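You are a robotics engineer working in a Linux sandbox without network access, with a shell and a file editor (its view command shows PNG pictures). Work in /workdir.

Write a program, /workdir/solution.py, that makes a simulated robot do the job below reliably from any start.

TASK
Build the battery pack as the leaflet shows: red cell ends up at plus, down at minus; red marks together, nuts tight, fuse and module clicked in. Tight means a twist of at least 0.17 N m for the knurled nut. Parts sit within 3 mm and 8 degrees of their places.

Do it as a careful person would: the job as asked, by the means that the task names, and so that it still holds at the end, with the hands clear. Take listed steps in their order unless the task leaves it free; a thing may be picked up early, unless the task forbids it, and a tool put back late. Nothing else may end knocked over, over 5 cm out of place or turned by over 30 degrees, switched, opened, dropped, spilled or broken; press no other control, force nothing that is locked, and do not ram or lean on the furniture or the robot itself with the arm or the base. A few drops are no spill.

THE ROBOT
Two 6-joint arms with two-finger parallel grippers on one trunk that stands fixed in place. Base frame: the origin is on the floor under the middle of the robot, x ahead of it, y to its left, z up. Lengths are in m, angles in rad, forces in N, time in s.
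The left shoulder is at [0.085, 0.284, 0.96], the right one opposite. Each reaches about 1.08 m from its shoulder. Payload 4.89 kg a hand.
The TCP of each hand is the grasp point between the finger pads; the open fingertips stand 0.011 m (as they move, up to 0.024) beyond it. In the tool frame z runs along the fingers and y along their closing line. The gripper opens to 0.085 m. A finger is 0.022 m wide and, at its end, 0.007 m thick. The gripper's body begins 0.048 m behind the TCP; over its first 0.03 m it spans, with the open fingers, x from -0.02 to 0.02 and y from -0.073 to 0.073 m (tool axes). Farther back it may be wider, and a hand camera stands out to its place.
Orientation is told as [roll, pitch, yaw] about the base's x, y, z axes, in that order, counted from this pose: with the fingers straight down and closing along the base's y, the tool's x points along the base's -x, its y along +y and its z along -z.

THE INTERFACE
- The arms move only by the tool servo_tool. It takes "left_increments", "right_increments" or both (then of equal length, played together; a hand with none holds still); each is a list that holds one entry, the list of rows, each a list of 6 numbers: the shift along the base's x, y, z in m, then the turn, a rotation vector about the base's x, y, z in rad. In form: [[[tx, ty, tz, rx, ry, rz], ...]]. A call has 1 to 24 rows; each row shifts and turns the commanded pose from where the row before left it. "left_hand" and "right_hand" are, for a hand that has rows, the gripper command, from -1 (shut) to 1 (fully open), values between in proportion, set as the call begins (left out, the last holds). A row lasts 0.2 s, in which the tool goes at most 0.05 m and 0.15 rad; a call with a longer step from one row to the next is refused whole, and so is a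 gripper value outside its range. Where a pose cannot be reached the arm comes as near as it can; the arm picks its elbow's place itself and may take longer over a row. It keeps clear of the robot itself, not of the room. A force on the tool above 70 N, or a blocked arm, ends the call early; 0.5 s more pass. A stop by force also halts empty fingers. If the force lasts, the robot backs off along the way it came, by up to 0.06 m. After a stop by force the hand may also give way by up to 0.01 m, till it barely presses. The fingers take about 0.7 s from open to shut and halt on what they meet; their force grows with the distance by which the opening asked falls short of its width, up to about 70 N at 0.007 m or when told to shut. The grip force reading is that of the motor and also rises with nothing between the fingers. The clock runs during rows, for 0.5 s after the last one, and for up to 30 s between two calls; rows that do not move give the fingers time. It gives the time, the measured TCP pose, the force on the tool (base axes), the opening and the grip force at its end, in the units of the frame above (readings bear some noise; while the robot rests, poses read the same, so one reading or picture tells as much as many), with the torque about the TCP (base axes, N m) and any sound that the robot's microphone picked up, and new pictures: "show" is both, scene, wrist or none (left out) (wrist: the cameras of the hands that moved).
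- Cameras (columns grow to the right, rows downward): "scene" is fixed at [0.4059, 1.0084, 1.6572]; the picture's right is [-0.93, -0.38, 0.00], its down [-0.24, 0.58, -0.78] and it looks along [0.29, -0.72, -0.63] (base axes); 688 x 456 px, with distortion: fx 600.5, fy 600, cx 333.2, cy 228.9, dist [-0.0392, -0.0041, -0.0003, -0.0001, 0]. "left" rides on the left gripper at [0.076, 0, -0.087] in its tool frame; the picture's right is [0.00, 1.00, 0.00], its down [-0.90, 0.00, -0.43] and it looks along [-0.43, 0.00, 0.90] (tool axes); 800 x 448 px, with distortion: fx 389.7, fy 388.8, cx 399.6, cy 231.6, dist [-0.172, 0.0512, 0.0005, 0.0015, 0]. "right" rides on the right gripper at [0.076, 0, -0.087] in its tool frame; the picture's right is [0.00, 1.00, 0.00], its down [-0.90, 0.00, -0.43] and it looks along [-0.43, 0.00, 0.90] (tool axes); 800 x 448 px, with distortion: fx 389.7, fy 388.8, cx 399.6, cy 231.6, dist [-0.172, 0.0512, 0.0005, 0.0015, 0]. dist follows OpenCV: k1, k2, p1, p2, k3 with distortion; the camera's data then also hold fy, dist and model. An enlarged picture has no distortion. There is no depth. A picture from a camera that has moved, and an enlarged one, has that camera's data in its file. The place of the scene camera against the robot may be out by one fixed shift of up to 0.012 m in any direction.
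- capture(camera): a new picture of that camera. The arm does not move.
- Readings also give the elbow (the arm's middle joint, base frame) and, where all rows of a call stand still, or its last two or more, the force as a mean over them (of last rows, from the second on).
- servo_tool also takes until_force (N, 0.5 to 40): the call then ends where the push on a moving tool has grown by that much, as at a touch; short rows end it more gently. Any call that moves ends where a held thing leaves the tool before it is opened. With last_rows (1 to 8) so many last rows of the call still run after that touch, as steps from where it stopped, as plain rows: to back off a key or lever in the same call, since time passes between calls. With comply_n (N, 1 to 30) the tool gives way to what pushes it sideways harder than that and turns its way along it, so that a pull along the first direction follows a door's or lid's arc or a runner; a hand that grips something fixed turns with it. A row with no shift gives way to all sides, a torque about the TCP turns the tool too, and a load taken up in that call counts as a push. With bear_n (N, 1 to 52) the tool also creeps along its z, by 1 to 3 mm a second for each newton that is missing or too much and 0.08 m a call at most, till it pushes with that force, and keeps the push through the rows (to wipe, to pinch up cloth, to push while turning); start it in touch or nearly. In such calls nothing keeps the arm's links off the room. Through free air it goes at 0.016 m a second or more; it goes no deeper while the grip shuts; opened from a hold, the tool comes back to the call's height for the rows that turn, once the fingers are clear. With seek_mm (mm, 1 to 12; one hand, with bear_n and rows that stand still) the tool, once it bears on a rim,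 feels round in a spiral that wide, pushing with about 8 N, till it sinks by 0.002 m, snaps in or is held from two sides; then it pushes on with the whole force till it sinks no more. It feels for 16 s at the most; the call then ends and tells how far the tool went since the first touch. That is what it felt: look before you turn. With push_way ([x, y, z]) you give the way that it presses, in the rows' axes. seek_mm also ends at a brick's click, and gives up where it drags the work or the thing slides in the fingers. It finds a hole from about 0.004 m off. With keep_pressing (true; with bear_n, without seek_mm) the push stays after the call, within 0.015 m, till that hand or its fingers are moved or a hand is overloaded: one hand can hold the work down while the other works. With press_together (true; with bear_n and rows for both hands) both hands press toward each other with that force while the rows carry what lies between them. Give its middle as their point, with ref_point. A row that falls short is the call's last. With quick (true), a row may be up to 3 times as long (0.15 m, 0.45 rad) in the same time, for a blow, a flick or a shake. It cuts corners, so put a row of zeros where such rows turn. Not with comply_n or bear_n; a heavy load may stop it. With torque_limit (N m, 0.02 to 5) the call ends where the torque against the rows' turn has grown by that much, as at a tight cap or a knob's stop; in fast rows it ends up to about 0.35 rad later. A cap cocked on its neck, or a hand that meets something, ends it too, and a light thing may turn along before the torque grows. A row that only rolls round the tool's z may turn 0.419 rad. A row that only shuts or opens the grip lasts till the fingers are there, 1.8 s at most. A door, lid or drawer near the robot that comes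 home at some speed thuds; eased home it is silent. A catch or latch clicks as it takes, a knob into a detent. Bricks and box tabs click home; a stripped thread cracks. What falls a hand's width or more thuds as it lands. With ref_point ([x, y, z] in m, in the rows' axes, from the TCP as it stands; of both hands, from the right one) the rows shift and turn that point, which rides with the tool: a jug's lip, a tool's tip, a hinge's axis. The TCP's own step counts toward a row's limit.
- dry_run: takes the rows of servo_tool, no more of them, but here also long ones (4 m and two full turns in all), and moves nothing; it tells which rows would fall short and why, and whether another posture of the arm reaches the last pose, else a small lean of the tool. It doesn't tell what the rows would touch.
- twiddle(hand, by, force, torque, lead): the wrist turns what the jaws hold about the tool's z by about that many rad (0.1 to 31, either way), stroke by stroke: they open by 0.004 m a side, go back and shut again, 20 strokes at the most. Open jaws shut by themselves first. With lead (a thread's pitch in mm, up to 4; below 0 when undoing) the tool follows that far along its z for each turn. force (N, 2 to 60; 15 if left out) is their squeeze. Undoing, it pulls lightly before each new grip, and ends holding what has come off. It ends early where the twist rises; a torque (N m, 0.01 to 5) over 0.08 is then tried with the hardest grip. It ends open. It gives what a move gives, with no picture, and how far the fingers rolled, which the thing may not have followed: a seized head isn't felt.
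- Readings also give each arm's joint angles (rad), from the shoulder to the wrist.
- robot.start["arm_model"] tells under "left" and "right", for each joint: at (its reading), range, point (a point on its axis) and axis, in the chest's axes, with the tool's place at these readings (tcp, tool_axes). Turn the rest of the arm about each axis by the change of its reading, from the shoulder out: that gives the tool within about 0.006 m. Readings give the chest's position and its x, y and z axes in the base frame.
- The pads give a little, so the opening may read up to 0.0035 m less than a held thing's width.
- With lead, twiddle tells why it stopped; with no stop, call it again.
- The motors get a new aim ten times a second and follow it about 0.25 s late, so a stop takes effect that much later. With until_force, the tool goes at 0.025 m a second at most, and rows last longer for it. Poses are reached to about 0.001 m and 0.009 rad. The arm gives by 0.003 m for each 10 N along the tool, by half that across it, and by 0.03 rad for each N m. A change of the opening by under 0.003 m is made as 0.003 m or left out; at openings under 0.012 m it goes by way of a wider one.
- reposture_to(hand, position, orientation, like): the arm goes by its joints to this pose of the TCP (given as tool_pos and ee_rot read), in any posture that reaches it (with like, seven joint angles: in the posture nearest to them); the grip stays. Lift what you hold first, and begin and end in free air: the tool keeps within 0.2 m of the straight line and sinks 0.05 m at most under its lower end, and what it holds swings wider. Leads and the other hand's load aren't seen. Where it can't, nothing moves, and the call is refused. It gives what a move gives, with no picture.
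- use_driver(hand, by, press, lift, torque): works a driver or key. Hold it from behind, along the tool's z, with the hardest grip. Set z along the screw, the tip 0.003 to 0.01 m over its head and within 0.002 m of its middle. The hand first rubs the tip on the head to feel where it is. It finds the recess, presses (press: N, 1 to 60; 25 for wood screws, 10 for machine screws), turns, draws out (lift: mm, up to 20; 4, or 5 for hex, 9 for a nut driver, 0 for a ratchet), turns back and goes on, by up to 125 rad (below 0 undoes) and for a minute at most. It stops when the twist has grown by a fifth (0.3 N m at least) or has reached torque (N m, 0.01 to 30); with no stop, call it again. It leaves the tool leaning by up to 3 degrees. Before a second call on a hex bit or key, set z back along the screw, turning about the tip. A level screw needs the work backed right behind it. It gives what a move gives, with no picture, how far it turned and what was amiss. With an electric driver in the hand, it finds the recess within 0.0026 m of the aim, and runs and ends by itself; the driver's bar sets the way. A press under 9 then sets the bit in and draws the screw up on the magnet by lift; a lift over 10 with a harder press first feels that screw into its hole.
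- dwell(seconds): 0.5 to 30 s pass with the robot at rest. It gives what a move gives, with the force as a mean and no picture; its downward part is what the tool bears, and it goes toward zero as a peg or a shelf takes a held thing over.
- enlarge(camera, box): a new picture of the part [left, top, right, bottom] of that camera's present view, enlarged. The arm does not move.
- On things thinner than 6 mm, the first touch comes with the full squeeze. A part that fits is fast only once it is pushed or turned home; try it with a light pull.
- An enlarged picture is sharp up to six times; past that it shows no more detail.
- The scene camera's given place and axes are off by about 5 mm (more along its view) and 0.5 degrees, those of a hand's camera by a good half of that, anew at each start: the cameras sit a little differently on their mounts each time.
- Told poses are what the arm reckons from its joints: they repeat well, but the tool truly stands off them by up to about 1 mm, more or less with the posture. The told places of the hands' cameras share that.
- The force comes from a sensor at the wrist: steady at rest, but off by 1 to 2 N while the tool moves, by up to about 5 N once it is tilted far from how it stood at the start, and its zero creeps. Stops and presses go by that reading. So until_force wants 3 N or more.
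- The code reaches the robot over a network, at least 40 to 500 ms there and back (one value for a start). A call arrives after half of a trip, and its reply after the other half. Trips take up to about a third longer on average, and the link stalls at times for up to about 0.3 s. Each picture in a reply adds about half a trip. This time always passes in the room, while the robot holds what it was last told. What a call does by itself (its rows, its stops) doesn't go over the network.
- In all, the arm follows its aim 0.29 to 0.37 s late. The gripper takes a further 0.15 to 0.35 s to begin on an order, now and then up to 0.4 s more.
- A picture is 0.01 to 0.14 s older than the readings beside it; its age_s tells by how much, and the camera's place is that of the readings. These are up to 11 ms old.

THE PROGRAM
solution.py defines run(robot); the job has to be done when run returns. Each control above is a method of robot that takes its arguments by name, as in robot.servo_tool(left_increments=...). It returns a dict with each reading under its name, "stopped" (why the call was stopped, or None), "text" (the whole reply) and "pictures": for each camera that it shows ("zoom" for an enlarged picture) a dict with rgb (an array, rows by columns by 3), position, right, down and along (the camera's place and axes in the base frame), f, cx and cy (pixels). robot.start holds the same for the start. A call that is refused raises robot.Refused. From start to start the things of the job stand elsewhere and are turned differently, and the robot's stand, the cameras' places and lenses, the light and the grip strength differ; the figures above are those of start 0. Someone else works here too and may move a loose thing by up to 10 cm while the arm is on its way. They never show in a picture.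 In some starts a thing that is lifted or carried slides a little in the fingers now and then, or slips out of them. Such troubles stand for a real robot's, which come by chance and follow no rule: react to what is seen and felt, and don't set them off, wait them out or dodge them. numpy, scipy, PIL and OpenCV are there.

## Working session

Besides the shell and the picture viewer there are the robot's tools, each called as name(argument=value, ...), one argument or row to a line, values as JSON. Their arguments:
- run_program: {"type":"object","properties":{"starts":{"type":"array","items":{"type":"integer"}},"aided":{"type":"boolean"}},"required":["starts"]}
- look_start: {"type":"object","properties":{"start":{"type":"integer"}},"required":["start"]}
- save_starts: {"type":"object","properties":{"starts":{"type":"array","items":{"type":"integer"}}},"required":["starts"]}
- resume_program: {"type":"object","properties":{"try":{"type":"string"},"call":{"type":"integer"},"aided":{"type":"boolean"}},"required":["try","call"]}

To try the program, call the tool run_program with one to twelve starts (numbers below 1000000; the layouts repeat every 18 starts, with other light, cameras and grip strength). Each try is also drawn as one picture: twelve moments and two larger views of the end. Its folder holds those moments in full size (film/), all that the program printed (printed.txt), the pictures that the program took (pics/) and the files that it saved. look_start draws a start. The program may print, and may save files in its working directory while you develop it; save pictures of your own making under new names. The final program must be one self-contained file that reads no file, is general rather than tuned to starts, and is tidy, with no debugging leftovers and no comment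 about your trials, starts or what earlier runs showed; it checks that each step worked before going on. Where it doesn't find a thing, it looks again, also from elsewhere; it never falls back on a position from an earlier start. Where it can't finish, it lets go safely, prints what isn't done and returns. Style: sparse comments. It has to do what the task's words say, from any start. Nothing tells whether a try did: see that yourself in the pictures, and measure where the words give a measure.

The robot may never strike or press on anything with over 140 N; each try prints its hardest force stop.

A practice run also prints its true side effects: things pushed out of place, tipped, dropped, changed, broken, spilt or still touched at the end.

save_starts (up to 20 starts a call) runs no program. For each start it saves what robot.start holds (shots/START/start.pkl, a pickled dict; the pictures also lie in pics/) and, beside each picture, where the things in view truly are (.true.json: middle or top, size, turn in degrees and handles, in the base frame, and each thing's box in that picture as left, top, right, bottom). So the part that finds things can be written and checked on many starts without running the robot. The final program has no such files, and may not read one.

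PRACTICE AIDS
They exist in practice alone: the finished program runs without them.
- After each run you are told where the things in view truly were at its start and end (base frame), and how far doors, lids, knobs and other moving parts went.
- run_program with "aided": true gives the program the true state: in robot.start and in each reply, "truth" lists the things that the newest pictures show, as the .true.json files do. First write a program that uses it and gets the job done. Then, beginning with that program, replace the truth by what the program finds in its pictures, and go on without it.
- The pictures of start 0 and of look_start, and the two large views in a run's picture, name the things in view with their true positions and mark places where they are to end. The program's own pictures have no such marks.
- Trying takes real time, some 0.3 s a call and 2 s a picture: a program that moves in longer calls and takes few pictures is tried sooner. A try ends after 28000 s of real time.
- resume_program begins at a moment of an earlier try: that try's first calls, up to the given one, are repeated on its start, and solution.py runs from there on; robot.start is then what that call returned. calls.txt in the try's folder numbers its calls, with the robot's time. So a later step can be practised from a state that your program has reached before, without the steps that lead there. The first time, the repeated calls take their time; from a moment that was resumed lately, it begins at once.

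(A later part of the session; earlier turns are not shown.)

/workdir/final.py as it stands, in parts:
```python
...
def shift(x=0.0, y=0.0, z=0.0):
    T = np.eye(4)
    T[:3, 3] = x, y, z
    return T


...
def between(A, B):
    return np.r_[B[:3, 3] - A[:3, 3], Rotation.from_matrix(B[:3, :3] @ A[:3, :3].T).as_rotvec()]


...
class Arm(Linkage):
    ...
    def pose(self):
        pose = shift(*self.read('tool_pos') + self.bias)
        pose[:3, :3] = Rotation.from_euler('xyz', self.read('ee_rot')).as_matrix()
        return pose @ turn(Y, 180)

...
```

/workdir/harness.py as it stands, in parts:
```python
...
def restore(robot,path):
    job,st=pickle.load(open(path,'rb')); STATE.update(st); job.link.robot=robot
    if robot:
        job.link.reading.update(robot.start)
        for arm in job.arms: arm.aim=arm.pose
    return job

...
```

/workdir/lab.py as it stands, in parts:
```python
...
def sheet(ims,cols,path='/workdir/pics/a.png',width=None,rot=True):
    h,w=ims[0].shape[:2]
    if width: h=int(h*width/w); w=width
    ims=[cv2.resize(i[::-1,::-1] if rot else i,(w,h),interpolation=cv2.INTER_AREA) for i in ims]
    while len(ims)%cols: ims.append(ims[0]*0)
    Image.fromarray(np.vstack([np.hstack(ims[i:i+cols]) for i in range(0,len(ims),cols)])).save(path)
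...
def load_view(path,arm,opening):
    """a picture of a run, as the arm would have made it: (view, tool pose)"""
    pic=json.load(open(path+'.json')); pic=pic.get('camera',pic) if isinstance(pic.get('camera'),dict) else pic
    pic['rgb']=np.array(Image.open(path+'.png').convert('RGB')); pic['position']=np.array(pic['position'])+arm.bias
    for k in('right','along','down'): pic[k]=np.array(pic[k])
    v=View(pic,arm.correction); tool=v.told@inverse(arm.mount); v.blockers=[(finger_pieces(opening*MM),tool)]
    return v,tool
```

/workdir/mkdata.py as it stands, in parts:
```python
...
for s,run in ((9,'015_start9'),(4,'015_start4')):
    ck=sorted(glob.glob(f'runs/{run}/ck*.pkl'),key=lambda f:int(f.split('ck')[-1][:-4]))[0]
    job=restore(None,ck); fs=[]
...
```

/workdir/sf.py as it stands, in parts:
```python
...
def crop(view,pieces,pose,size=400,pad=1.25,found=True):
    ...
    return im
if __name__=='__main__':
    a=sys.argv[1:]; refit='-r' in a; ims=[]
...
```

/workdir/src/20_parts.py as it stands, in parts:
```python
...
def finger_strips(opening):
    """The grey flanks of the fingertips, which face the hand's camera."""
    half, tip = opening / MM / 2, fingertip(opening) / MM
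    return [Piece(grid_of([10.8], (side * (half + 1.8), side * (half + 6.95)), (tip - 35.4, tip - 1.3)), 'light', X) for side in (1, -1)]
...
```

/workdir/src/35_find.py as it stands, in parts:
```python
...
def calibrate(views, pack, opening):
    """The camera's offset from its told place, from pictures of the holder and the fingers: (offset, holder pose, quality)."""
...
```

run_program(
  starts=[6,5,17],
)

```text
start 6: the program ran to its end; ended at 1721 s after 752 calls; force stops 0; side effects: none; picture: runs/022_start6/film.png
truly, at the start (base frame, m): battery cell middle [0.659, 0.485, 0.75], turned 0.0 degrees; battery cell middle [0.659, 0.332, 0.785], turned 163.0 degrees; battery cell middle [0.671, 0.28, 0.785], turned -176.0 degrees; battery cell middle [0.7, 0.225, 0.785], turned -115.0 degrees; battery cell middle [0.744, 0.425, 0.785], turned -31.0 degrees; battery cell middle [0.766, 0.359, 0.785], turned 86.0 degrees; battery cell middle [0.76, 0.28, 0.785], turned -115.0 degrees; battery cell middle [0.782, 0.181, 0.785], turned -2.0 degrees; nylon sleeve middle [0.744, 0.163, 0.763], turned -58.0 degrees; side guard middle [0.911, -0.095, 0.788], turned -90.0 degrees; nylon sleeve middle [0.87, 0.227, 0.763], turned 92.0 degrees; side guard middle [0.911, -0.225, 0.788], turned -90.0 degrees; cell spacer middle [0.835, -0.16, 0.768], turned -90.0 degrees; contact plate middle [0.718, -0.16, 0.768], turned -90.0 degrees; knurled nut middle [0.811, 0.331, 0.759], turned 62.0 degrees; knurled nut middle [0.718, -0.043, 0.756], turned 105.0 degrees
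truly, at the end (base frame, m): battery cell middle [0.853, 0.031, 0.789], turned -27.0 degrees; battery cell middle [0.809, 0.031, 0.789], turned -14.0 degrees; battery cell middle [0.853, 0.057, 0.789], turned 110.0 degrees; nylon sleeve middle [0.831, 0.138, 0.791], turned 3.0 degrees; nylon sleeve middle [0.83, 0.002, 0.791], turned 92.0 degrees; side guard middle [0.791, 0.07, 0.789], turned -90.0 degrees; cell spacer middle [0.83, 0.07, 0.814], turned -90.0 degrees; contact plate middle [0.83, 0.07, 0.834], turned -90.0 degrees; knurled nut middle [0.83, 0.138, 0.835], turned -56.0 degrees; knurled nut middle [0.83, 0.002, 0.835], turned -47.0 degrees; blade fuse middle [0.824, 0.092, 0.849], turned 91.0 degrees; balance module middle [0.742, 0.114, 0.756], turned 142.0 degrees
 -0.1]
[515 1290s] pack 0.95 [ 0.4 -0.5 -0.   0.  -0.  -1.2]
[515 1290s] seated 0.00 0.00 [ 0.   0.  -1.2  0.   0.   0. ]
[537 1327s] survey ((module 0.7360,0.1071,0.7601/90/53))
[559 1364s] survey ((module 0.7357,0.1068,0.7605/90/52))
[559 1364s] TROUBLE putting in the fuse no fuse can be brought to its place
While putting in the fuse: no fuse can be brought to its place.
[563 1376s] pack 0.95 [ 0.4 -0.3 -0.   0.  -0.1 -1.2]
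[563 1376s] seated 0.00 0.00 [ 0.   0.  -1.2  0.   0.   0. ]
[563 1376s] pack 0.95 [ 0.4 -1.4  0.  -0.1 -0.  -1.3]
[563 1376s] seated 0.17 0.24 [-0.   0.  12.1 -0.1 -1.1 -0.1]
[585 1413s] survey ((module 0.7360,0.1068,0.7601/90/53))
[607 1451s] survey ((module 0.7357,0.1069,0.7600/90/53))
[607 1451s] TROUBLE putting in the fuse no fuse can be brought to its place
While putting in the fuse: no fuse can be brought to its place.
[611 1463s] pack 0.94 [ 0.4 -0.3 -0.   0.  -0.1 -1.1]
[611 1463s] seated 0.00 0.00 [ 0.   0.  -1.2  0.   0.   0. ]
[611 1463s] pack 0.95 [ 0.1 -1.4  0.  -0.1 -0.  -1.4]
[611 1463s] seated 0.17 0.23 [-0.  -0.  12.1 -0.  -0.5 -0.1]
[633 1500s] survey ((module 0.7363,0.1067,0.7597/90/52))
[655 1538s] survey ((module 0.7360,0.1066,0.7605/90/52))
[655 1538s] TROUBLE putting in the fuse no fuse can be brought to its place
While putting in the fuse: no fuse can be brought to its place.
[659 1550s] pack 0.94 [ 0.3 -0.2 -0.   0.  -0.  -1.2]
[659 1550s] seated 0.07 0.00 [-0.   0.  -1.2 -0.2 -0.  -0. ]
[659 1550s] pack 0.95 [ 0.2 -1.4  0.  -0.1 -0.  -1.4]
[659 1550s] seated 0.19 0.25 [-0.   0.  12.2  0.  -1.3 -0.1]
[681 1587s] survey ((module 0.7362,0.1069,0.7602/90/53))
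[703 1625s] survey ((module 0.7357,0.1067,0.7605/90/52))
[703 1625s] TROUBLE putting in the fuse no fuse can be brought to its place
While putting in the fuse: no fuse can be brought to its place.
[707 1639s] pack 0.93 [ 0.2 -0.1  0.   0.  -0.  -1.3]
[707 1639s] seated 0.07 0.02 [-0.   0.  -1.2 -0.2 -0.1 -0.1]
[707 1639s] pack 0.95 [ 0.1 -1.5  0.  -0.1 -0.  -1.3]
[707 1639s] seated 0.19 0.25 [-0.   0.  12.1 -0.3 -1.2 -0.2]
[729 1677s] survey ((module 0.7361,0.1068,0.7604/90/53))
[751 1714s] survey ((module 0.7357,0.1069,0.7601/90/53))
[751 1714s] TROUBLE putting in the fuse no fuse can be brought to its place
While putting in the fuse: no fuse can be brought to its place.
Gave up putting in the fuse.
Not done: fuse; module.
[752 1721s] REAL {'servo_tool': [519, 1435, 1603], 'capture': [209, 181, 0], 'enlarge': [20, 18, 0], 'twiddle': [4, 364, 118]} cpu 120

start 5: the program ran to its end; ended at 1250 s after 560 calls; force stops 0; side effects: none; picture: runs/022_start5/film.png
truly, at the start (base frame, m): battery cell middle [0.681, 0.347, 0.785], turned 86.0 degrees; battery cell middle [0.614, 0.248, 0.785], turned 162.0 degrees; battery cell middle [0.672, 0.221, 0.785], turned 43.0 degrees; battery cell middle [0.687, 0.087, 0.785], turned 106.0 degrees; battery cell middle [0.736, 0.292, 0.785], turned 125.0 degrees; battery cell middle [0.735, 0.241, 0.785], turned 88.0 degrees; battery cell middle [0.734, 0.167, 0.785], turned -95.0 degrees; battery cell middle [0.71, 0.125, 0.785], turned -90.0 degrees; nylon sleeve middle [0.828, 0.18, 0.763], turned 24.0 degrees; side guard middle [0.861, -0.195, 0.788], turned -90.0 degrees; nylon sleeve middle [0.613, 0.067, 0.763], turned 24.0 degrees; side guard middle [0.861, -0.325, 0.788], turned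 -90.0 degrees; cell spacer middle [0.785, -0.26, 0.768], turned -90.0 degrees; contact plate middle [0.678, -0.229, 0.768], turned 86.0 degrees; knurled nut middle [0.598, 0.175, 0.752], turned -162.0 degrees; knurled nut middle [0.702, 0.038, 0.756], turned 22.0 degrees
truly, at the end (base frame, m): battery cell middle [0.758, -0.069, 0.789], turned -13.0 degrees; battery cell middle [0.802, -0.069, 0.789], turned 118.0 degrees; nylon sleeve middle [0.78, -0.098, 0.791], turned 39.0 degrees; side guard middle [0.74, -0.03, 0.789], turned 90.0 degrees; cell spacer middle [0.78, -0.03, 0.814], turned -89.0 degrees; contact plate middle [0.78, -0.03, 0.834], turned -90.0 degrees; knurled nut middle [0.78, -0.098, 0.835], turned 74.0 degrees; knurled nut middle [0.78, 0.038, 0.835], turned -135.0 degrees; blade fuse middle [0.78, -0.009, 0.849], turned 90.0 degrees; balance module middle [0.781, -0.049, 0.854], turned 91.0 degrees
0.8412,0.1903,0.7559/90/120
[505 1136s] confirm fuse 0.98 [-0.9  0.3  0.  -0.9 -0.7  1.1]
[508 1143s] closed 28.80 55.6 [-0.1  0.5  0.5]
[511 1147s]   regard 0.68 [-0.1  0.5 -0.  -0.1  2.7  0.1]
[513 1152s] set down [ 0.2 -0.1 -0.4 -3.3 -1.5 -1.7]
[516 1155s] confirm fuse 0.97 [ 0.2  0.   0.   3.6  2.9 -4.9]
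[516 1155s] plan fuse 0.8417,0.1902,0.7556/90/120 1.24 ((left 30 43 0.00) (left 30 35 1.60)) False
[519 1163s] confirm fuse 0.91 [ 0.2  0.1  0.   2.1  1.2 -1.2]
[522 1171s] closed 28.80 55.7 [ 0.9 -0.8 -1.5]
[525 1178s]   regard 0.78 [ -0.3   0.3   0.2 -26.1  -0.7  -0.1]
[525 1178s] pack 0.95 [-0.2 -0.4 -0.  -0.1 -0.   0.8]
[529 1184s]   regard 0.75 [ 0.1 -0.5  0.3  1.6 -1.2 -0.7]
[529 1184s] pack 0.96 [-0.3 -0.5 -0.1 -0.1  0.   1.2]
[531 1187s] aligned [-0.4  0.1  0.2  1.  -3.4 -7.6]
[532 1189s] sunk 7.50 [ 0.2 -0.1 10.1 -1.   1.4  7.6] [-0.8 -0.1  3.4] [0.2 0.3 0.5]
[533 1190s]   bear 10 [-0.4 -0.1 -1.  -1.7 -5.  -2. ] [-0.7  0.   6.9] None 
[534 1193s] SOUND {'heard': 'snap'}
[534 1193s]   bear 50 [ -1.   -0.6  -9.5  12.2 -34.9   1.2] [-1.7  0.9 50.1] snap 
[535 1196s]   bear 4 [ 1.   0.1  0.4 -1.9 33.   9. ] [ 3.7 -2.1  4.3] None 
[535 1196s] plugged [ -1.2  -0.8  -0.4   9.4 -38.5   6.7] snap
[538 1200s] pack 0.92 [-0.3 -0.4 -0.  -0.1 -0.   0.8]
[538 1200s] seated 0.98 0.57 [ 0.   0.   0.4 -1.7  1.4 -0.1]
[538 1200s] CHECKPOINT fuse
[538 1200s] plan module 0.6159,-0.0960,0.7570/90/103 3.20 ((right 30 41 0.00) (right 30 40 4.90)) False
[541 1210s] confirm module 0.92 [ 0.  -0.4  0.   0.5  1.4 -6.2]
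[544 1217s] closed 34.00 55.5 [-1.5 -0.4 -0.1]
[547 1224s]   regard 0.90 [ 1.5  0.   0.8 -0.1 -2.7  0.2]
[547 1224s] pack 0.95 [-0.3 -0.4 -0.1  0.  -0.  -0.2]
[551 1230s]   regard 0.88 [-0.3  0.   0.2 -0.5  1.8  0.4]
[551 1230s] pack 0.96 [-0.2 -0.3  0.   0.   0.  -0.3]
[552 1232s] aligned [-0.1 -0.1 -0.1 -0.9 -0.3 -3.5]
[553 1234s] sunk 7.50 [ 0.1  0.3  9.9  1.8 -2.7  4. ] [-0.6  0.6  3.5] [-1.2 -1.5 -0.6]
[554 1237s] SOUND {'heard': 'snap'}
[554 1237s]   bear 50 [ -0.5  -0.2 -14.4   0.1 -80.   -2. ] [-3.9  0.2 47.4] snap 
[555 1240s]   bear 4 [ 2.2 -0.3  1.1 -0.4 64.  14. ] [1.3 0.3 3.5] None 
[555 1240s] plugged [ -0.4   0.1  -4.5   1.7 -82.7   2.1] snap
[558 1244s] pack 0.94 [-0.1 -0.   0.  -0.  -0.   0.2]
[558 1244s] seated 0.94 0.92 [ 0.   0.   0.9 -3.1 -1.3  0. ]
[558 1244s] CHECKPOINT module
The battery pack is built.
[560 1250s] REAL {'servo_tool': [432, 1359, 1191], 'capture': [120, 101, 0], 'enlarge': [6, 4, 0], 'twiddle': [2, 193, 59]} cpu 94

start 17: the program ran to its end; ended at 2370 s after 789 calls; force stops 0; side effects: none; picture: runs/022_start17/film.png
truly, at the start (base frame, m): battery cell middle [0.657, 0.288, 0.785], turned -55.0 degrees; battery cell middle [0.65, 0.185, 0.785], turned -90.0 degrees; battery cell middle [0.623, 0.074, 0.785], turned -111.0 degrees; battery cell middle [0.648, 0.032, 0.785], turned 0.0 degrees; battery cell middle [0.704, 0.282, 0.785], turned -15.0 degrees; battery cell middle [0.723, 0.16, 0.785], turned 95.0 degrees; battery cell middle [0.729, 0.112, 0.785], turned -45.0 degrees; battery cell middle [0.734, 0.035, 0.785], turned 123.0 degrees; nylon sleeve middle [0.61, 0.203, 0.763], turned 140.0 degrees; side guard middle [0.861, -0.245, 0.788], turned -90.0 degrees; nylon sleeve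 middle [0.826, 0.059, 0.763], turned -125.0 degrees; side guard middle [0.861, -0.375, 0.788], turned -90.0 degrees; cell spacer middle [0.784, -0.354, 0.767], turned 86.0 degrees; contact plate middle [0.668, -0.31, 0.768], turned -90.0 degrees; knurled nut middle [0.797, 0.311, 0.751], turned 171.0 degrees; knurled nut middle [0.608, 0.268, 0.756], turned 165.0 degrees
truly, at the end (base frame, m): battery cell middle [0.758, -0.119, 0.789], turned 155.0 degrees; side guard middle [0.74, -0.079, 0.789], turned -90.0 degrees; nylon sleeve middle [0.78, -0.147, 0.791], turned -80.0 degrees; cell spacer middle [0.781, -0.08, 0.814], turned 90.0 degrees; contact plate middle [0.78, -0.08, 0.834], turned -90.0 degrees; knurled nut middle [0.781, -0.148, 0.835], turned -135.0 degrees; knurled nut middle [0.78, -0.012, 0.835], turned 72.0 degrees; blade fuse middle [0.625, -0.156, 0.755], turned -118.0 degrees; balance module middle [0.684, -0.094, 0.756], turned -160.0 degrees
7] [110.  90.   0.] 22.40 15.5 None
[733 1556s] twiddle [-2.8  0.3  4.8] 82.10 None fingers rolled: 9.006 | strokes: 4
[735 1588s] twiddle [-3.1  2.1  4.7] 33.40 None fingers rolled: 9.006 | strokes: 4
[737 1628s] twiddle [-1.5  1.5  2.1] 33.10 None fingers rolled: 9.006 | strokes: 4
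[739 1668s] twiddle [-2.2  1.2  2.3] 33.80 None fingers rolled: 9.006 | strokes: 4
[741 1708s] twiddle [-1.2  0.8  1.6] 33.80 None fingers rolled: 9.006 | strokes: 4
[743 1749s] twiddle [-1.   1.7  1.4] 33.80 None fingers rolled: 9.006 | strokes: 4
[745 1752s] TROUBLE putting in the nut at y -68 the nut does not come tight
While putting in the nut at y -68: the nut does not come tight.
[750 1760s] pack 0.73 [ 0.5 -0.1 -0.1 -0.1 -0.   2. ]
[750 1760s] seated 0.40 0.40 [ 0.   0.  -0.3 -0.4  0.3  0. ]
[752 1762s] pack 0.76 [ 0.1  0.  -0.  -0.  -0.   1.2]
[754 1811s] twiddle [-0.7  0.7  3.7] 53.20 None fingers rolled: 9.006 | strokes: 5
[756 1850s] twiddle [-0.8  0.8  1.7] 34.60 None fingers rolled: 9.006 | strokes: 4
[758 1891s] twiddle [-0.7  0.8  3.6] 33.80 None fingers rolled: 9.006 | strokes: 4
[760 1932s] twiddle [-0.7  0.2  2.2] 33.80 None fingers rolled: 9.006 | strokes: 4
[762 1973s] twiddle [-1.6  1.   3. ] 33.80 None fingers rolled: 9.006 | strokes: 5
[764 2014s] twiddle [-1.7  0.9  1.8] 33.80 None fingers rolled: 9.006 | strokes: 5
[766 2016s] TROUBLE putting in the nut at y -68 the nut does not come tight
While putting in the nut at y -68: the nut does not come tight.
[771 2025s] pack 0.99 [ 0.2  0.1 -0.  -0.1 -0.1  1.7]
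[771 2025s] seated 0.71 0.71 [-0.  -0.  -1.1  0.  -0.2 -0. ]
[773 2028s] pack 0.98 [-0.3  0.2 -0.  -0.1 -0.   1.4]
[775 2062s] twiddle [-0.2  1.5  1.2] 33.80 None fingers rolled: 9.006 | strokes: 4
[777 2102s] twiddle [ 0.3  0.9 -0.4] 33.10 None fingers rolled: 9.006 | strokes: 4
[779 2164s] twiddle [-0.2 -0.1  2.6] 52.80 None fingers rolled: 8.203 | strokes: 6
[781 2231s] twiddle [-0.8  0.1  2.3] 53.20 None fingers rolled: 6.301 | strokes: 6
[783 2299s] twiddle [-1.  -0.4  2.3] 54.00 None fingers rolled: 6.283 | strokes: 6
[785 2361s] twiddle [ 0.9 -0.5  5. ] 54.00 None fingers rolled: 4.189 | strokes: 4
[787 2364s] TROUBLE putting in the nut at y -68 the nut does not come tight
While putting in the nut at y -68: the nut does not come tight.
Gave up putting in the nut at y -68.
Not done: nut at y -68; fuse; module.
[789 2370s] REAL {'servo_tool': [569, 1532, 1538], 'capture': [167, 135, 0], 'enlarge': [34, 22, 0], 'twiddle': [19, 2155, 832]} cpu 171
```

```bash
cd /workdir; cat > lg.sh <<'E'
#!/bin/bash
# lg.sh RUN FROM TO : log lines of these calls; lg.sh RUN : events
f=$(ls -d /workdir/runs/$1*)/printed.txt
if [ -z "$2" ]; then grep -E "TROUBLE|seek|touched|close |twiddle|plugged|pressed|set down|Gave|built|Not done|Traceback|Error" $f | sed -E 's/ +/ /g; s/the commanded pose.*//; s/putting in the //; s/the twist at the wrist rose to the//' | cut -c1-150
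else awk -v a=$2 -v b=$3 '{n=substr($1,2)+0} n>=a && n<=b' $f | sed -E 's/ +/ /g' | cut -c1-190; fi
E
chmod +x lg.sh; ./lg.sh 022_start6 | head -16; ./lg.sh 022_start6 485 515
```

```text
[56 128s] close nut 0.70 0.8101,0.3311,0.7651/20/-152
[331 750s] pressed [ 0.3 -1.1 -0.8 0. -6.7 2. ]
[355 798s] pressed [ 0.4 0.2 -1.1 4. -7. -1.8]
[405 958s] twiddle [-0.2 1.3 -0.3] 34.40  torque asked for fingers rolled: 7.103 | strokes: 4
[439 1121s] twiddle [0.9 2.1 7.1] 0.00 the grip shut on nothing fingers rolled: 7.47 | strokes: 5
[440 1123s] TROUBLE nut at y -68 the nut does not come tight
[450 1149s] twiddle [ 0.3 -0.4 2.6] 0.00 the grip shut on nothing fingers rolled: 0.0 | strokes: 0
[451 1151s] TROUBLE nut at y -68 the nut does not come tight
[460 1187s] twiddle [ 0.4 0.1 -0.1] 33.30  torque asked for fingers rolled: 0.105 | strokes: 2
[504 1270s] plugged [ -15.3 -0.2 -18.4 -3.3 -141.8 0.4] None
[511 1283s] TROUBLE fuse the fuse does not sit in its place
[559 1364s] TROUBLE fuse no fuse can be brought to its place
[607 1451s] TROUBLE fuse no fuse can be brought to its place
[655 1538s] TROUBLE fuse no fuse can be brought to its place
[703 1625s] TROUBLE fuse no fuse can be brought to its place
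[751 1714s] TROUBLE fuse no fuse can be brought to its place
[486 1229s] survey ((fuse 0.8527,0.3660,0.7593/90/48) (module 0.7361,0.1069,0.7604/90/53))
[486 1229s] plan fuse 0.8527,0.3660,0.7593/90/48 2.99 ((left 60 36 0.00) (left 60 35 3.70)) False
[488 1235s] confirm fuse 1.00 [ 0.3 1.3 0. 1.4 -1.6 8.7]
[491 1242s] closed 28.80 36.0 [ 0. 0.5 -0.1]
[494 1249s] regard 0.88 [-0.1 0.5 -0. 0.8 -0.6 -0.6]
[494 1249s] pack 0.09 [-1.1 -0.2 0.3 0. 0.1 -0.3]
[498 1256s] regard 0.96 [-0.1 -0.4 -0.2 0.9 -0.9 -0.4]
[498 1256s] pack 0.01 [ 1.8 -1.8 0. 0. -0. -0. ]
[499 1258s] aligned [ 0.3 -0.1 0. -1.3 -2.2 -4.3]
[500 1260s] sunk 7.50 [-0.4 0.1 10.1 1.3 -5.8 4.3] [-2.1 0.8 5.5] [ 0. 0.4 -0.8]
[501 1262s] bear 10 [-0.1 0. -0.1 -0. -4. 0. ] [-2.5 0.9 9.2] None 
[502 1263s] bear 4 [0.1 0. 0.2 0. 5. 0. ] [-1.7 1.1 4.4] None 
[503 1266s] bear 50 [ -14.9 -0.3 -28.6 -4.3 -137. -4. ] [-16.1 -0.9 28.8] None 
[504 1270s] bear 4 [-0.2 -0.5 3.1 19.6 72.8 23. ] [-2.7 -1.6 4.2] None 
[504 1270s] plugged [ -15.3 -0.2 -18.4 -3.3 -141.8 0.4] None
[507 1274s] pack 0.00 [1.8 0.9 0. 0. 0. 0. ]
[507 1274s] seated 0.19 0.00 [-0. -0. 6.2 0.7 -0. -0. ]
[511 1283s] pack 0.94 [ 0.2 -0.4 0. 0. -0. -1.3]
[511 1283s] seated 0.04 0.01 [-0. 0. -1.2 -0. -0. -0. ]
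[511 1283s] pack 0.95 [ 0.5 -1.1 0. -0.1 -0.1 -1.5]
[511 1283s] seated 0.20 0.26 [-0. -0. 12.1 0. -0.6 -0.1]
[511 1283s] TROUBLE putting in the fuse the fuse does not sit in its place
[515 1290s] pack 0.95 [ 0.5 -1. 0. -0.1 -0. -1.5]
[515 1290s] seated 0.15 0.22 [-0. 0. 12.4 0. -0.4 -0.1]
[515 1290s] pack 0.95 [ 0.4 -0.5 -0. 0. -0. -1.2]
[515 1290s] seated 0.00 0.00 [ 0. 0. -1.2 0. 0. 0. ]
```

```bash
cd /workdir; ./lg.sh 022_start17 | head -32; ./lg.sh 022_start5
```

```text
[56 114s] close sleeve 0.28 0.5773,0.4467,0.7525/89/89
[61 125s] close sleeve 0.41 0.9990,-0.2580,0.7463/90/88
[65 134s] close nut 0.66 0.7976,0.3102,0.7506/91/79
[292 598s] seek [ -1.7 -0.2 -0.3 2.2 -15.7 -8.7]
[314 640s] TROUBLE spacer there is no free way for the right arm
[342 692s] close nut 0.64 0.7980,0.3096,0.7507/90/76
[384 770s] pressed [ 1. 0.5 -1.7 0. -9. 0.2]
[407 810s] pressed [ 1. 0.1 -1.5 1. -1. 2.2]
[415 824s] TROUBLE contact plate the right arm was stopped: stopped in row 4 (right hand): the held thing left the tool; 
[447 885s] close sleeve 0.43 0.9989,-0.2595,0.7466/90/88
[451 893s] close sleeve 0.26 0.5795,0.4470,0.7464/89/89
[455 900s] close sleeve 0.29 0.5776,0.4501,0.7526/90/90
[459 908s] close nut 0.65 0.7979,0.3096,0.7505/90/76
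[512 1064s] twiddle [-0.5 0.9 -0.3] 33.10  torque asked for fingers rolled: 7.191 | strokes: 4
[521 1084s] TROUBLE nut at y -68 the left arm was stopped: stopped in row 7 (left hand): the held thing left the tool; 
[547 1131s] close sleeve 0.33 0.5781,0.4482,0.7496/90/90
[551 1139s] close sleeve 0.46 0.6408,-0.3477,0.7570/90/-1
[555 1148s] close sleeve 0.34 0.6951,-0.2671,0.7565/90/-0
[559 1156s] close nut 0.35 0.6405,-0.2681,0.7636/89/90
[563 1167s] close nut 0.66 0.7389,0.1057,0.7607/90/64
[573 1190s] set down [-0.5 -0.2 -1.2 -0. -5.8 -0.9]
[584 1216s] TROUBLE nut at y -68 the right arm was stopped: stopped in row 6 (right hand): the held thing left the tool; 
[611 1265s] close nut 0.65 0.6980,-0.0516,0.7611/90/75
[621 1290s] set down [ 0.5 0. -3.4 0.4 0.9 -1.8]
[634 1315s] set down [ 0.3 -0.4 -0.7 1.4 4.5 4.4]
[647 1337s] set down [ 0.5 -0. -0.8 0.7 2.7 -2.1]
[660 1359s] set down [ 0.4 0.2 -0.6 0.3 -2.7 -5.6]
[673 1384s] set down [-0.3 0. -0. -2.2 -2.2 1.5]
[676 1387s] TROUBLE nut at y -68 the nut cannot be turned the right way
[733 1556s] twiddle [-2.8 0.3 4.8] 82.10 None fingers rolled: 9.006 | strokes: 4
[735 1588s] twiddle [-3.1 2.1 4.7] 33.40 None fingers rolled: 9.006 | strokes: 4
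[737 1628s] twiddle [-1.5 1.5 2.1] 33.10 None fingers rolled: 9.006 | strokes: 4
[56 115s] close nut 0.70 0.5998,0.1756,0.7527/43/-180
[350 730s] pressed [ 0.4 0.3 -0.6 -2. -8. -2. ]
[374 776s] pressed [ 0.9 0. -0.7 -0. -9. -1.8]
[396 823s] TROUBLE nut at y 68 the nut is not where it was
[421 867s] close nut 0.70 0.5997,0.1758,0.7528/42/-180
[452 979s] twiddle [-1.2 0.3 -0.5] 32.80  torque asked for fingers rolled: 7.54 | strokes: 4
[465 1010s] set down [ 0. -0.3 0.8 -1.2 -1.8 0.9]
[500 1125s] twiddle [ 0.5 -1.7 1.3] 34.50  torque asked for fingers rolled: 6.65 | strokes: 4
[513 1152s] set down [ 0.2 -0.1 -0.4 -3.3 -1.5 -1.7]
[535 1196s] plugged [ -1.2 -0.8 -0.4 9.4 -38.5 6.7] snap
[555 1240s] plugged [ -0.4 0.1 -4.5 1.7 -82.7 2.1] snap
The battery pack is built.
[560 1250s] REAL {'servo_tool': [432, 1359, 1191], 'capture': [120, 101, 0], 'enlarge': [6, 4, 0], 'twiddle': [2, 193, 59]} cpu 94
```

```bash
cd /workdir; ./lg.sh 022_start6 407 466 | grep -v -E "pack|spot"; echo; ./lg.sh 022_start17 700 756 | grep -v -E "pack|spot"
```

```text
[407 960s] seated 0.61 0.61 [ 0. 0. -1.2 0. 0.1 -0. ]
[407 960s] CHECKPOINT nut at y 68
[407 960s] plan nut at y -68 0.7190,-0.0424,0.7599/3/-70 0.87 ((right 0 37 0.00) (right 0 29 5.60)) False
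[410 969s] confirm nut 0.54 [-0.6 0.5 0.1 1.3 -0.5 -0.1]
[413 977s] closed 22.40 32.5 [0.4 1.3 1.7]
[416 983s] regard 0.80 [-1.2 1. -0. 0.6 0.4 -0. ]
[418 987s] regard 0.79 [ 0. 0.4 0.1 -0.2 0.5 0.1]
[420 991s] aligned [-0.3 -0.4 0.1 -1.1 1.9 2.5]
[421 993s] sunk 5.30 [ 0. 0.2 4.9 1.1 0.1 -2.5] [-0.5 -0.2 0.1] [-0.7 0.8 0. ]
[424 1002s] stroke [1.6 1.9 1.5] [-0.7 0.8 2.7] [-70. -10. 20.] 22.40 32.9 None
[427 1014s] stroke [ 0.3 1. -1.1] [0. 3.1 0.7] [-70. 40. 30.] 22.40 17.3 None
[430 1026s] stroke [ 0.1 0.8 -0.7] [1.6 3.2 0.4] [-80. 130. 10.] 22.70 17.7 None
[433 1037s] stroke [ 0.9 1.6 -0.2] [6.3 5.6 0.9] [90. 40. 40.] 22.40 17.6 None
[436 1048s] stroke [ 0.3 1. -0.8] [3.2 4.8 0.9] [-150. 20. 40.] 22.70 17.4 None
[439 1121s] twiddle [0.9 2.1 7.1] 0.00 the grip shut on nothing fingers rolled: 7.47 | strokes: 5
[440 1123s] TROUBLE putting in the nut at y -68 the nut does not come tight
[445 1131s] seated 0.54 0.54 [-0. 0. 0.7 -0.5 -0.6 0. ]
[450 1149s] twiddle [ 0.3 -0.4 2.6] 0.00 the grip shut on nothing fingers rolled: 0.0 | strokes: 0
[451 1151s] TROUBLE putting in the nut at y -68 the nut does not come tight
[456 1159s] seated 0.49 0.49 [ 0. 0. -1.1 -1. 0.4 0. ]
[460 1187s] twiddle [ 0.4 0.1 -0.1] 33.30 the twist at the wrist rose to the torque asked for fingers rolled: 0.105 | strokes: 2
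[465 1195s] seated 0.45 0.45 [ 0. 0. -1.4 -0.5 -0. -0. ]
[465 1195s] CHECKPOINT nut at y -68

[701 1425s] confirm nut 0.63 [-0.2 0.8 0. 1.4 -0.7 0.6]
[704 1432s] closed 22.80 51.9 [ 1.2 -0.5 0.5]
[708 1440s] regard 0.78 [ 2.9 0.5 -0.7 0.7 -79.4 0. ]
[712 1446s] regard 0.82 [ 0. -0. -0.1 -0.4 -0.6 0. ]
[714 1450s] aligned [ 0.1 -0.2 -0.1 2.1 -0.4 -0.2]
[715 1451s] sunk 5.30 [-0.2 0.4 5.5 -0.1 0.1 0.2] [0.2 0.3 0.9] [-0.5 0.1 0.1]
[718 1458s] stroke [-3.8 0.1 -2.3] [-0.4 -0.1 5.1] [ 0. 200. 10.] 22.80 51.5 None
[721 1470s] stroke [-0. 1. -0.5] [0.6 2.8 0.4] [100. 180. 10.] 22.40 15.9 None
[724 1480s] stroke [-0.1 0.9 -0.6] [-0.7 2.9 1.3] [100. 10. -10.] 22.80 15.4 None
[727 1490s] stroke [-1.1 0.2 -0.1] [-1.3 1.9 0.7] [30. 90. 10.] 22.40 15.9 None
[730 1500s] stroke [-0.1 0.7 -0.2] [-0.1 3.9 0.7] [110. 90. 0.] 22.40 15.5 None
[733 1556s] twiddle [-2.8 0.3 4.8] 82.10 None fingers rolled: 9.006 | strokes: 4
[735 1588s] twiddle [-3.1 2.1 4.7] 33.40 None fingers rolled: 9.006 | strokes: 4
[737 1628s] twiddle [-1.5 1.5 2.1] 33.10 None fingers rolled: 9.006 | strokes: 4
[739 1668s] twiddle [-2.2 1.2 2.3] 33.80 None fingers rolled: 9.006 | strokes: 4
[741 1708s] twiddle [-1.2 0.8 1.6] 33.80 None fingers rolled: 9.006 | strokes: 4
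[743 1749s] twiddle [-1. 1.7 1.4] 33.80 None fingers rolled: 9.006 | strokes: 4
[745 1752s] TROUBLE putting in the nut at y -68 the nut does not come tight
[750 1760s] seated 0.40 0.40 [ 0. 0. -0.3 -0.4 0.3 0. ]
[754 1811s] twiddle [-0.7 0.7 3.7] 53.20 None fingers rolled: 9.006 | strokes: 5
[756 1850s] twiddle [-0.8 0.8 1.7] 34.60 None fingers rolled: 9.006 | strokes: 4
```

```bash
cd /workdir; grep -h -E "calibrated" runs/02[0-2]*/printed.txt | cut -c1-150; grep -c SOUND runs/022_start17/printed.txt; ls runs/022_start17/fits | grep -E "^07(08|12|50|71)" | grep -E "sighting|_0_regard" | tr '\n' ' '; python3 sf.py -s400 runs/022_start17/fits/0708_0* runs/022_start17/fits/0712_0* runs/022_start17/fits/0750*sighting* runs/022_start17/fits/0771*sighting* runs/022_start17/fits/0750*locate* runs/022_start17/fits/0771*locate* runs/022_start17/fits/0773*locate* runs/022_start6/fits/0494*locate*
```

```text
[16 28s] calibrated left [-2.9  2.1 -2.4 -1.  -1.7  3.3] [ 3.2 -3.9 -0.8  0.  -0.  -1.3] 0.83
[30 57s] calibrated right [-0.8  0.2  0.9 -1.9 -5.6  3.6] [-0.5 -0.9  0.8 -0.  -0.   0. ] 0.83
[16 31s] calibrated left [ 1.6  2.1 -0.2  3.6 -1.8 -1. ] [ 1.7  1.  -0.1  0.   0.  -2.6] 0.74
[30 62s] calibrated right [-1.9 -0.  -3.4  1.1  0.3  1.9] [-0.8 -0.8 -0.5  0.   0.   1.5] 0.75
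[16 29s] calibrated left [ 1.5  1.3 -1.7 -4.4 -1.6 -3.2] [ 3.   1.   1.1 -0.  -0.   0.4] 0.84
[30 58s] calibrated right [ 0.1  0.9  3.9  0.2 -0.4  0.6] [ 0.3  1.3 -0.5 -0.  -0.  -0.9] 0.77
[16 29s] calibrated left [ 0.8 -2.4  0.8 -0.7  2.6  0.4] [-3.4  2.   0.8 -0.  -0.   1.1] 0.79
[30 60s] calibrated right [-1.  -2.9  3.2 -1.5 -0.5  6.7] [-1.5  0.3 -1.7  0.  -0.  -1.5] 0.75
[16 34s] calibrated left [-1.7  0.4 -6.5  3.2  3.7  0.5] [-3.6 -0.7  4.7 -0.  -0.  -1.4] 0.70
[30 67s] calibrated right [ 0.9 -1.2  1.   6.1  1.2  0.2] [-0.6 -0.8 -5.   0.  -0.  -3.1] 0.69
0
0750_1_sighting_nut.pkl 0771_1_sighting_nut.pkl 0708_0_locate_pack_plate.pkl 0.99 [-0.2675 -0.0765 -0.1171  0.0138 -0.0468  2.5954]
0712_0_locate_pack_plate.pkl 0.98 [ 0.0596 -0.1939  0.0562  0.0856 -0.036   2.0173]
0750_1_sighting_nut.pkl 0.4 [ 0.0132  0.0187  0.0579 -0.3571  0.2956  0.0108]
0771_1_sighting_nut.pkl 0.71 [-0.0033 -0.0025  0.1083  0.0346 -0.1889 -0.0098]
0750_0_locate_pack_plate.pkl 0.73 [ 0.0925 -0.1051 -0.0592 -0.0839 -0.0039  2.0185]
0771_0_locate_pack_plate.pkl 0.99 [ 0.1574  0.1252 -0.0029 -0.1102 -0.0733  1.7319]
0773_0_locate_pack_plate.pkl 0.98 [ 0.1338  0.2146 -0.0056 -0.0924 -0.0357  1.4429]
0494_0_locate_pack_plate.pkl 0.09 [ 0.7369  0.2334  0.3337  0.0194  0.1006 -0.2703]
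```

View /workdir/pics/a.png

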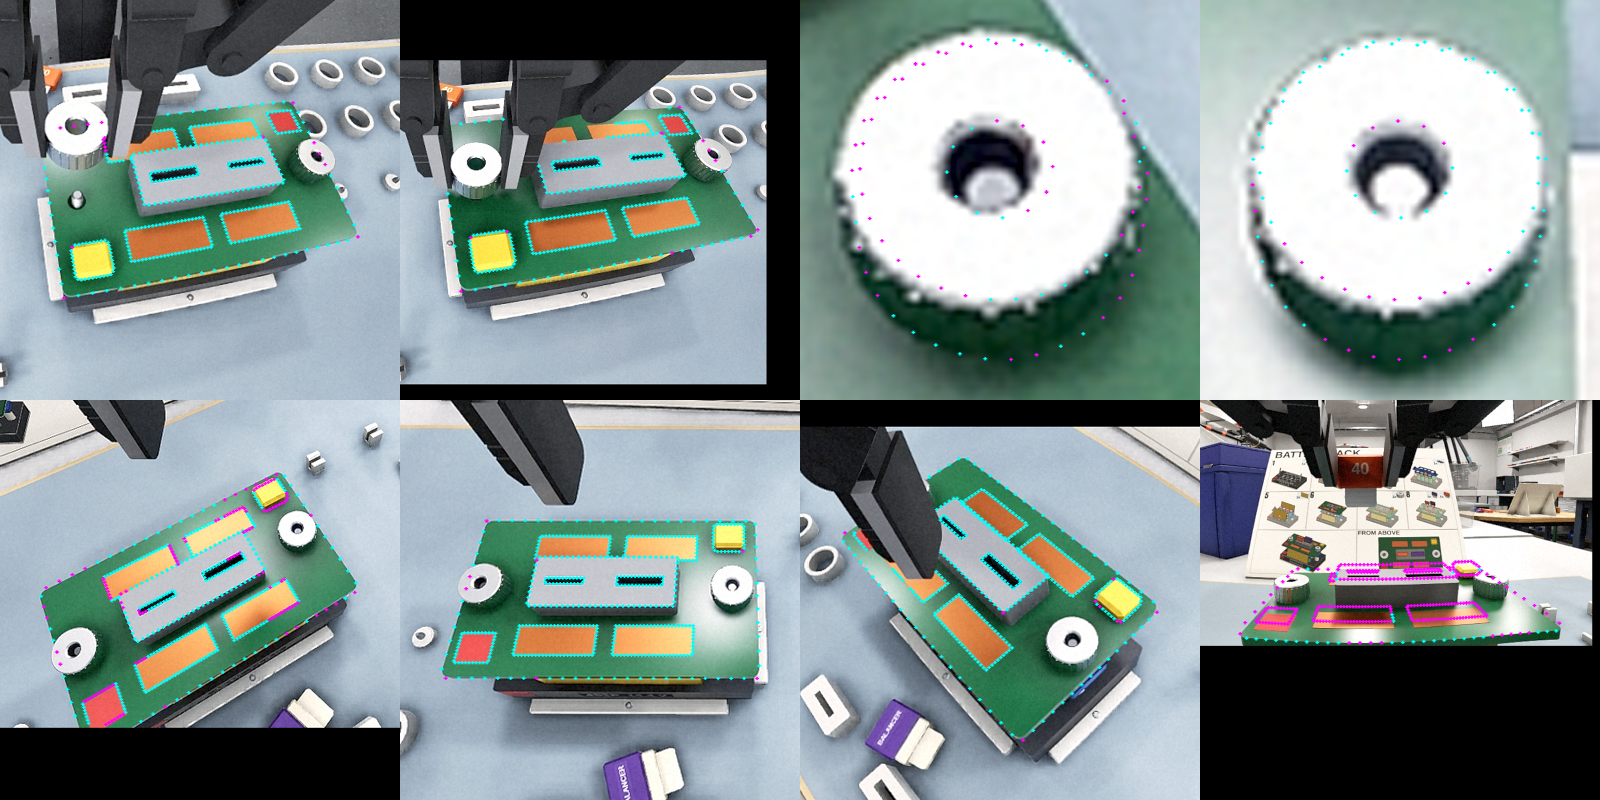

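```bash
cd /workdir; cat > t26.py <<'E'
from lab import *
import sf
np.set_printoptions(precision=1)
def cal_views(run,hand):
    job=restore(None,sorted(glob.glob(f'{run}/ck*.pkl'),key=lambda f:int(f.split('ck')[-1][:-4]))[0])
    arm=job.arms[HANDS.index(hand)]; corr=arm.correction; arm.correction=np.eye(4); bias=arm.bias; arm.bias=np.zeros(3)
    fs=[f for f in sorted(glob.glob(f'{run}/pics/0[0-3]?_*.png')) if '000_' not in f]
    fs=[f for f in fs if hand in f][(hand=='left'):][:6]
    return [load_view(f[:-4],arm,85.2)[0] for f in fs],job.pack,corr,bias
if __name__=='__main__':
    run='runs/022_start6'
    views,pack,corr,bias=cal_views(run,'left')
    c,p,q=calibrate(views,shift(.003,.001,-.004)@pack,.0852); print(between(np.eye(4),c)/MM,p[:3,3]/MM,q)
    ims=[]
    for v in views[:3]:
        tool=v.blockers[0][1]; b=copy.copy(v); b.blockers=[]
        ims+=[sf.crop(b,finger_strips(.0852)[:1],tool,400),sf.crop(b,finger_strips(.0852)[1:],tool,400),sf.crop(v,HOLDER.pieces,p,400)]
    sheet(ims,3)
E
python3 t26.py
```

```text
[-2.1 -0.4 -1.9  8.7  3.   1.4] [830.2  70.2 777.6] 0.8366217516843119
```

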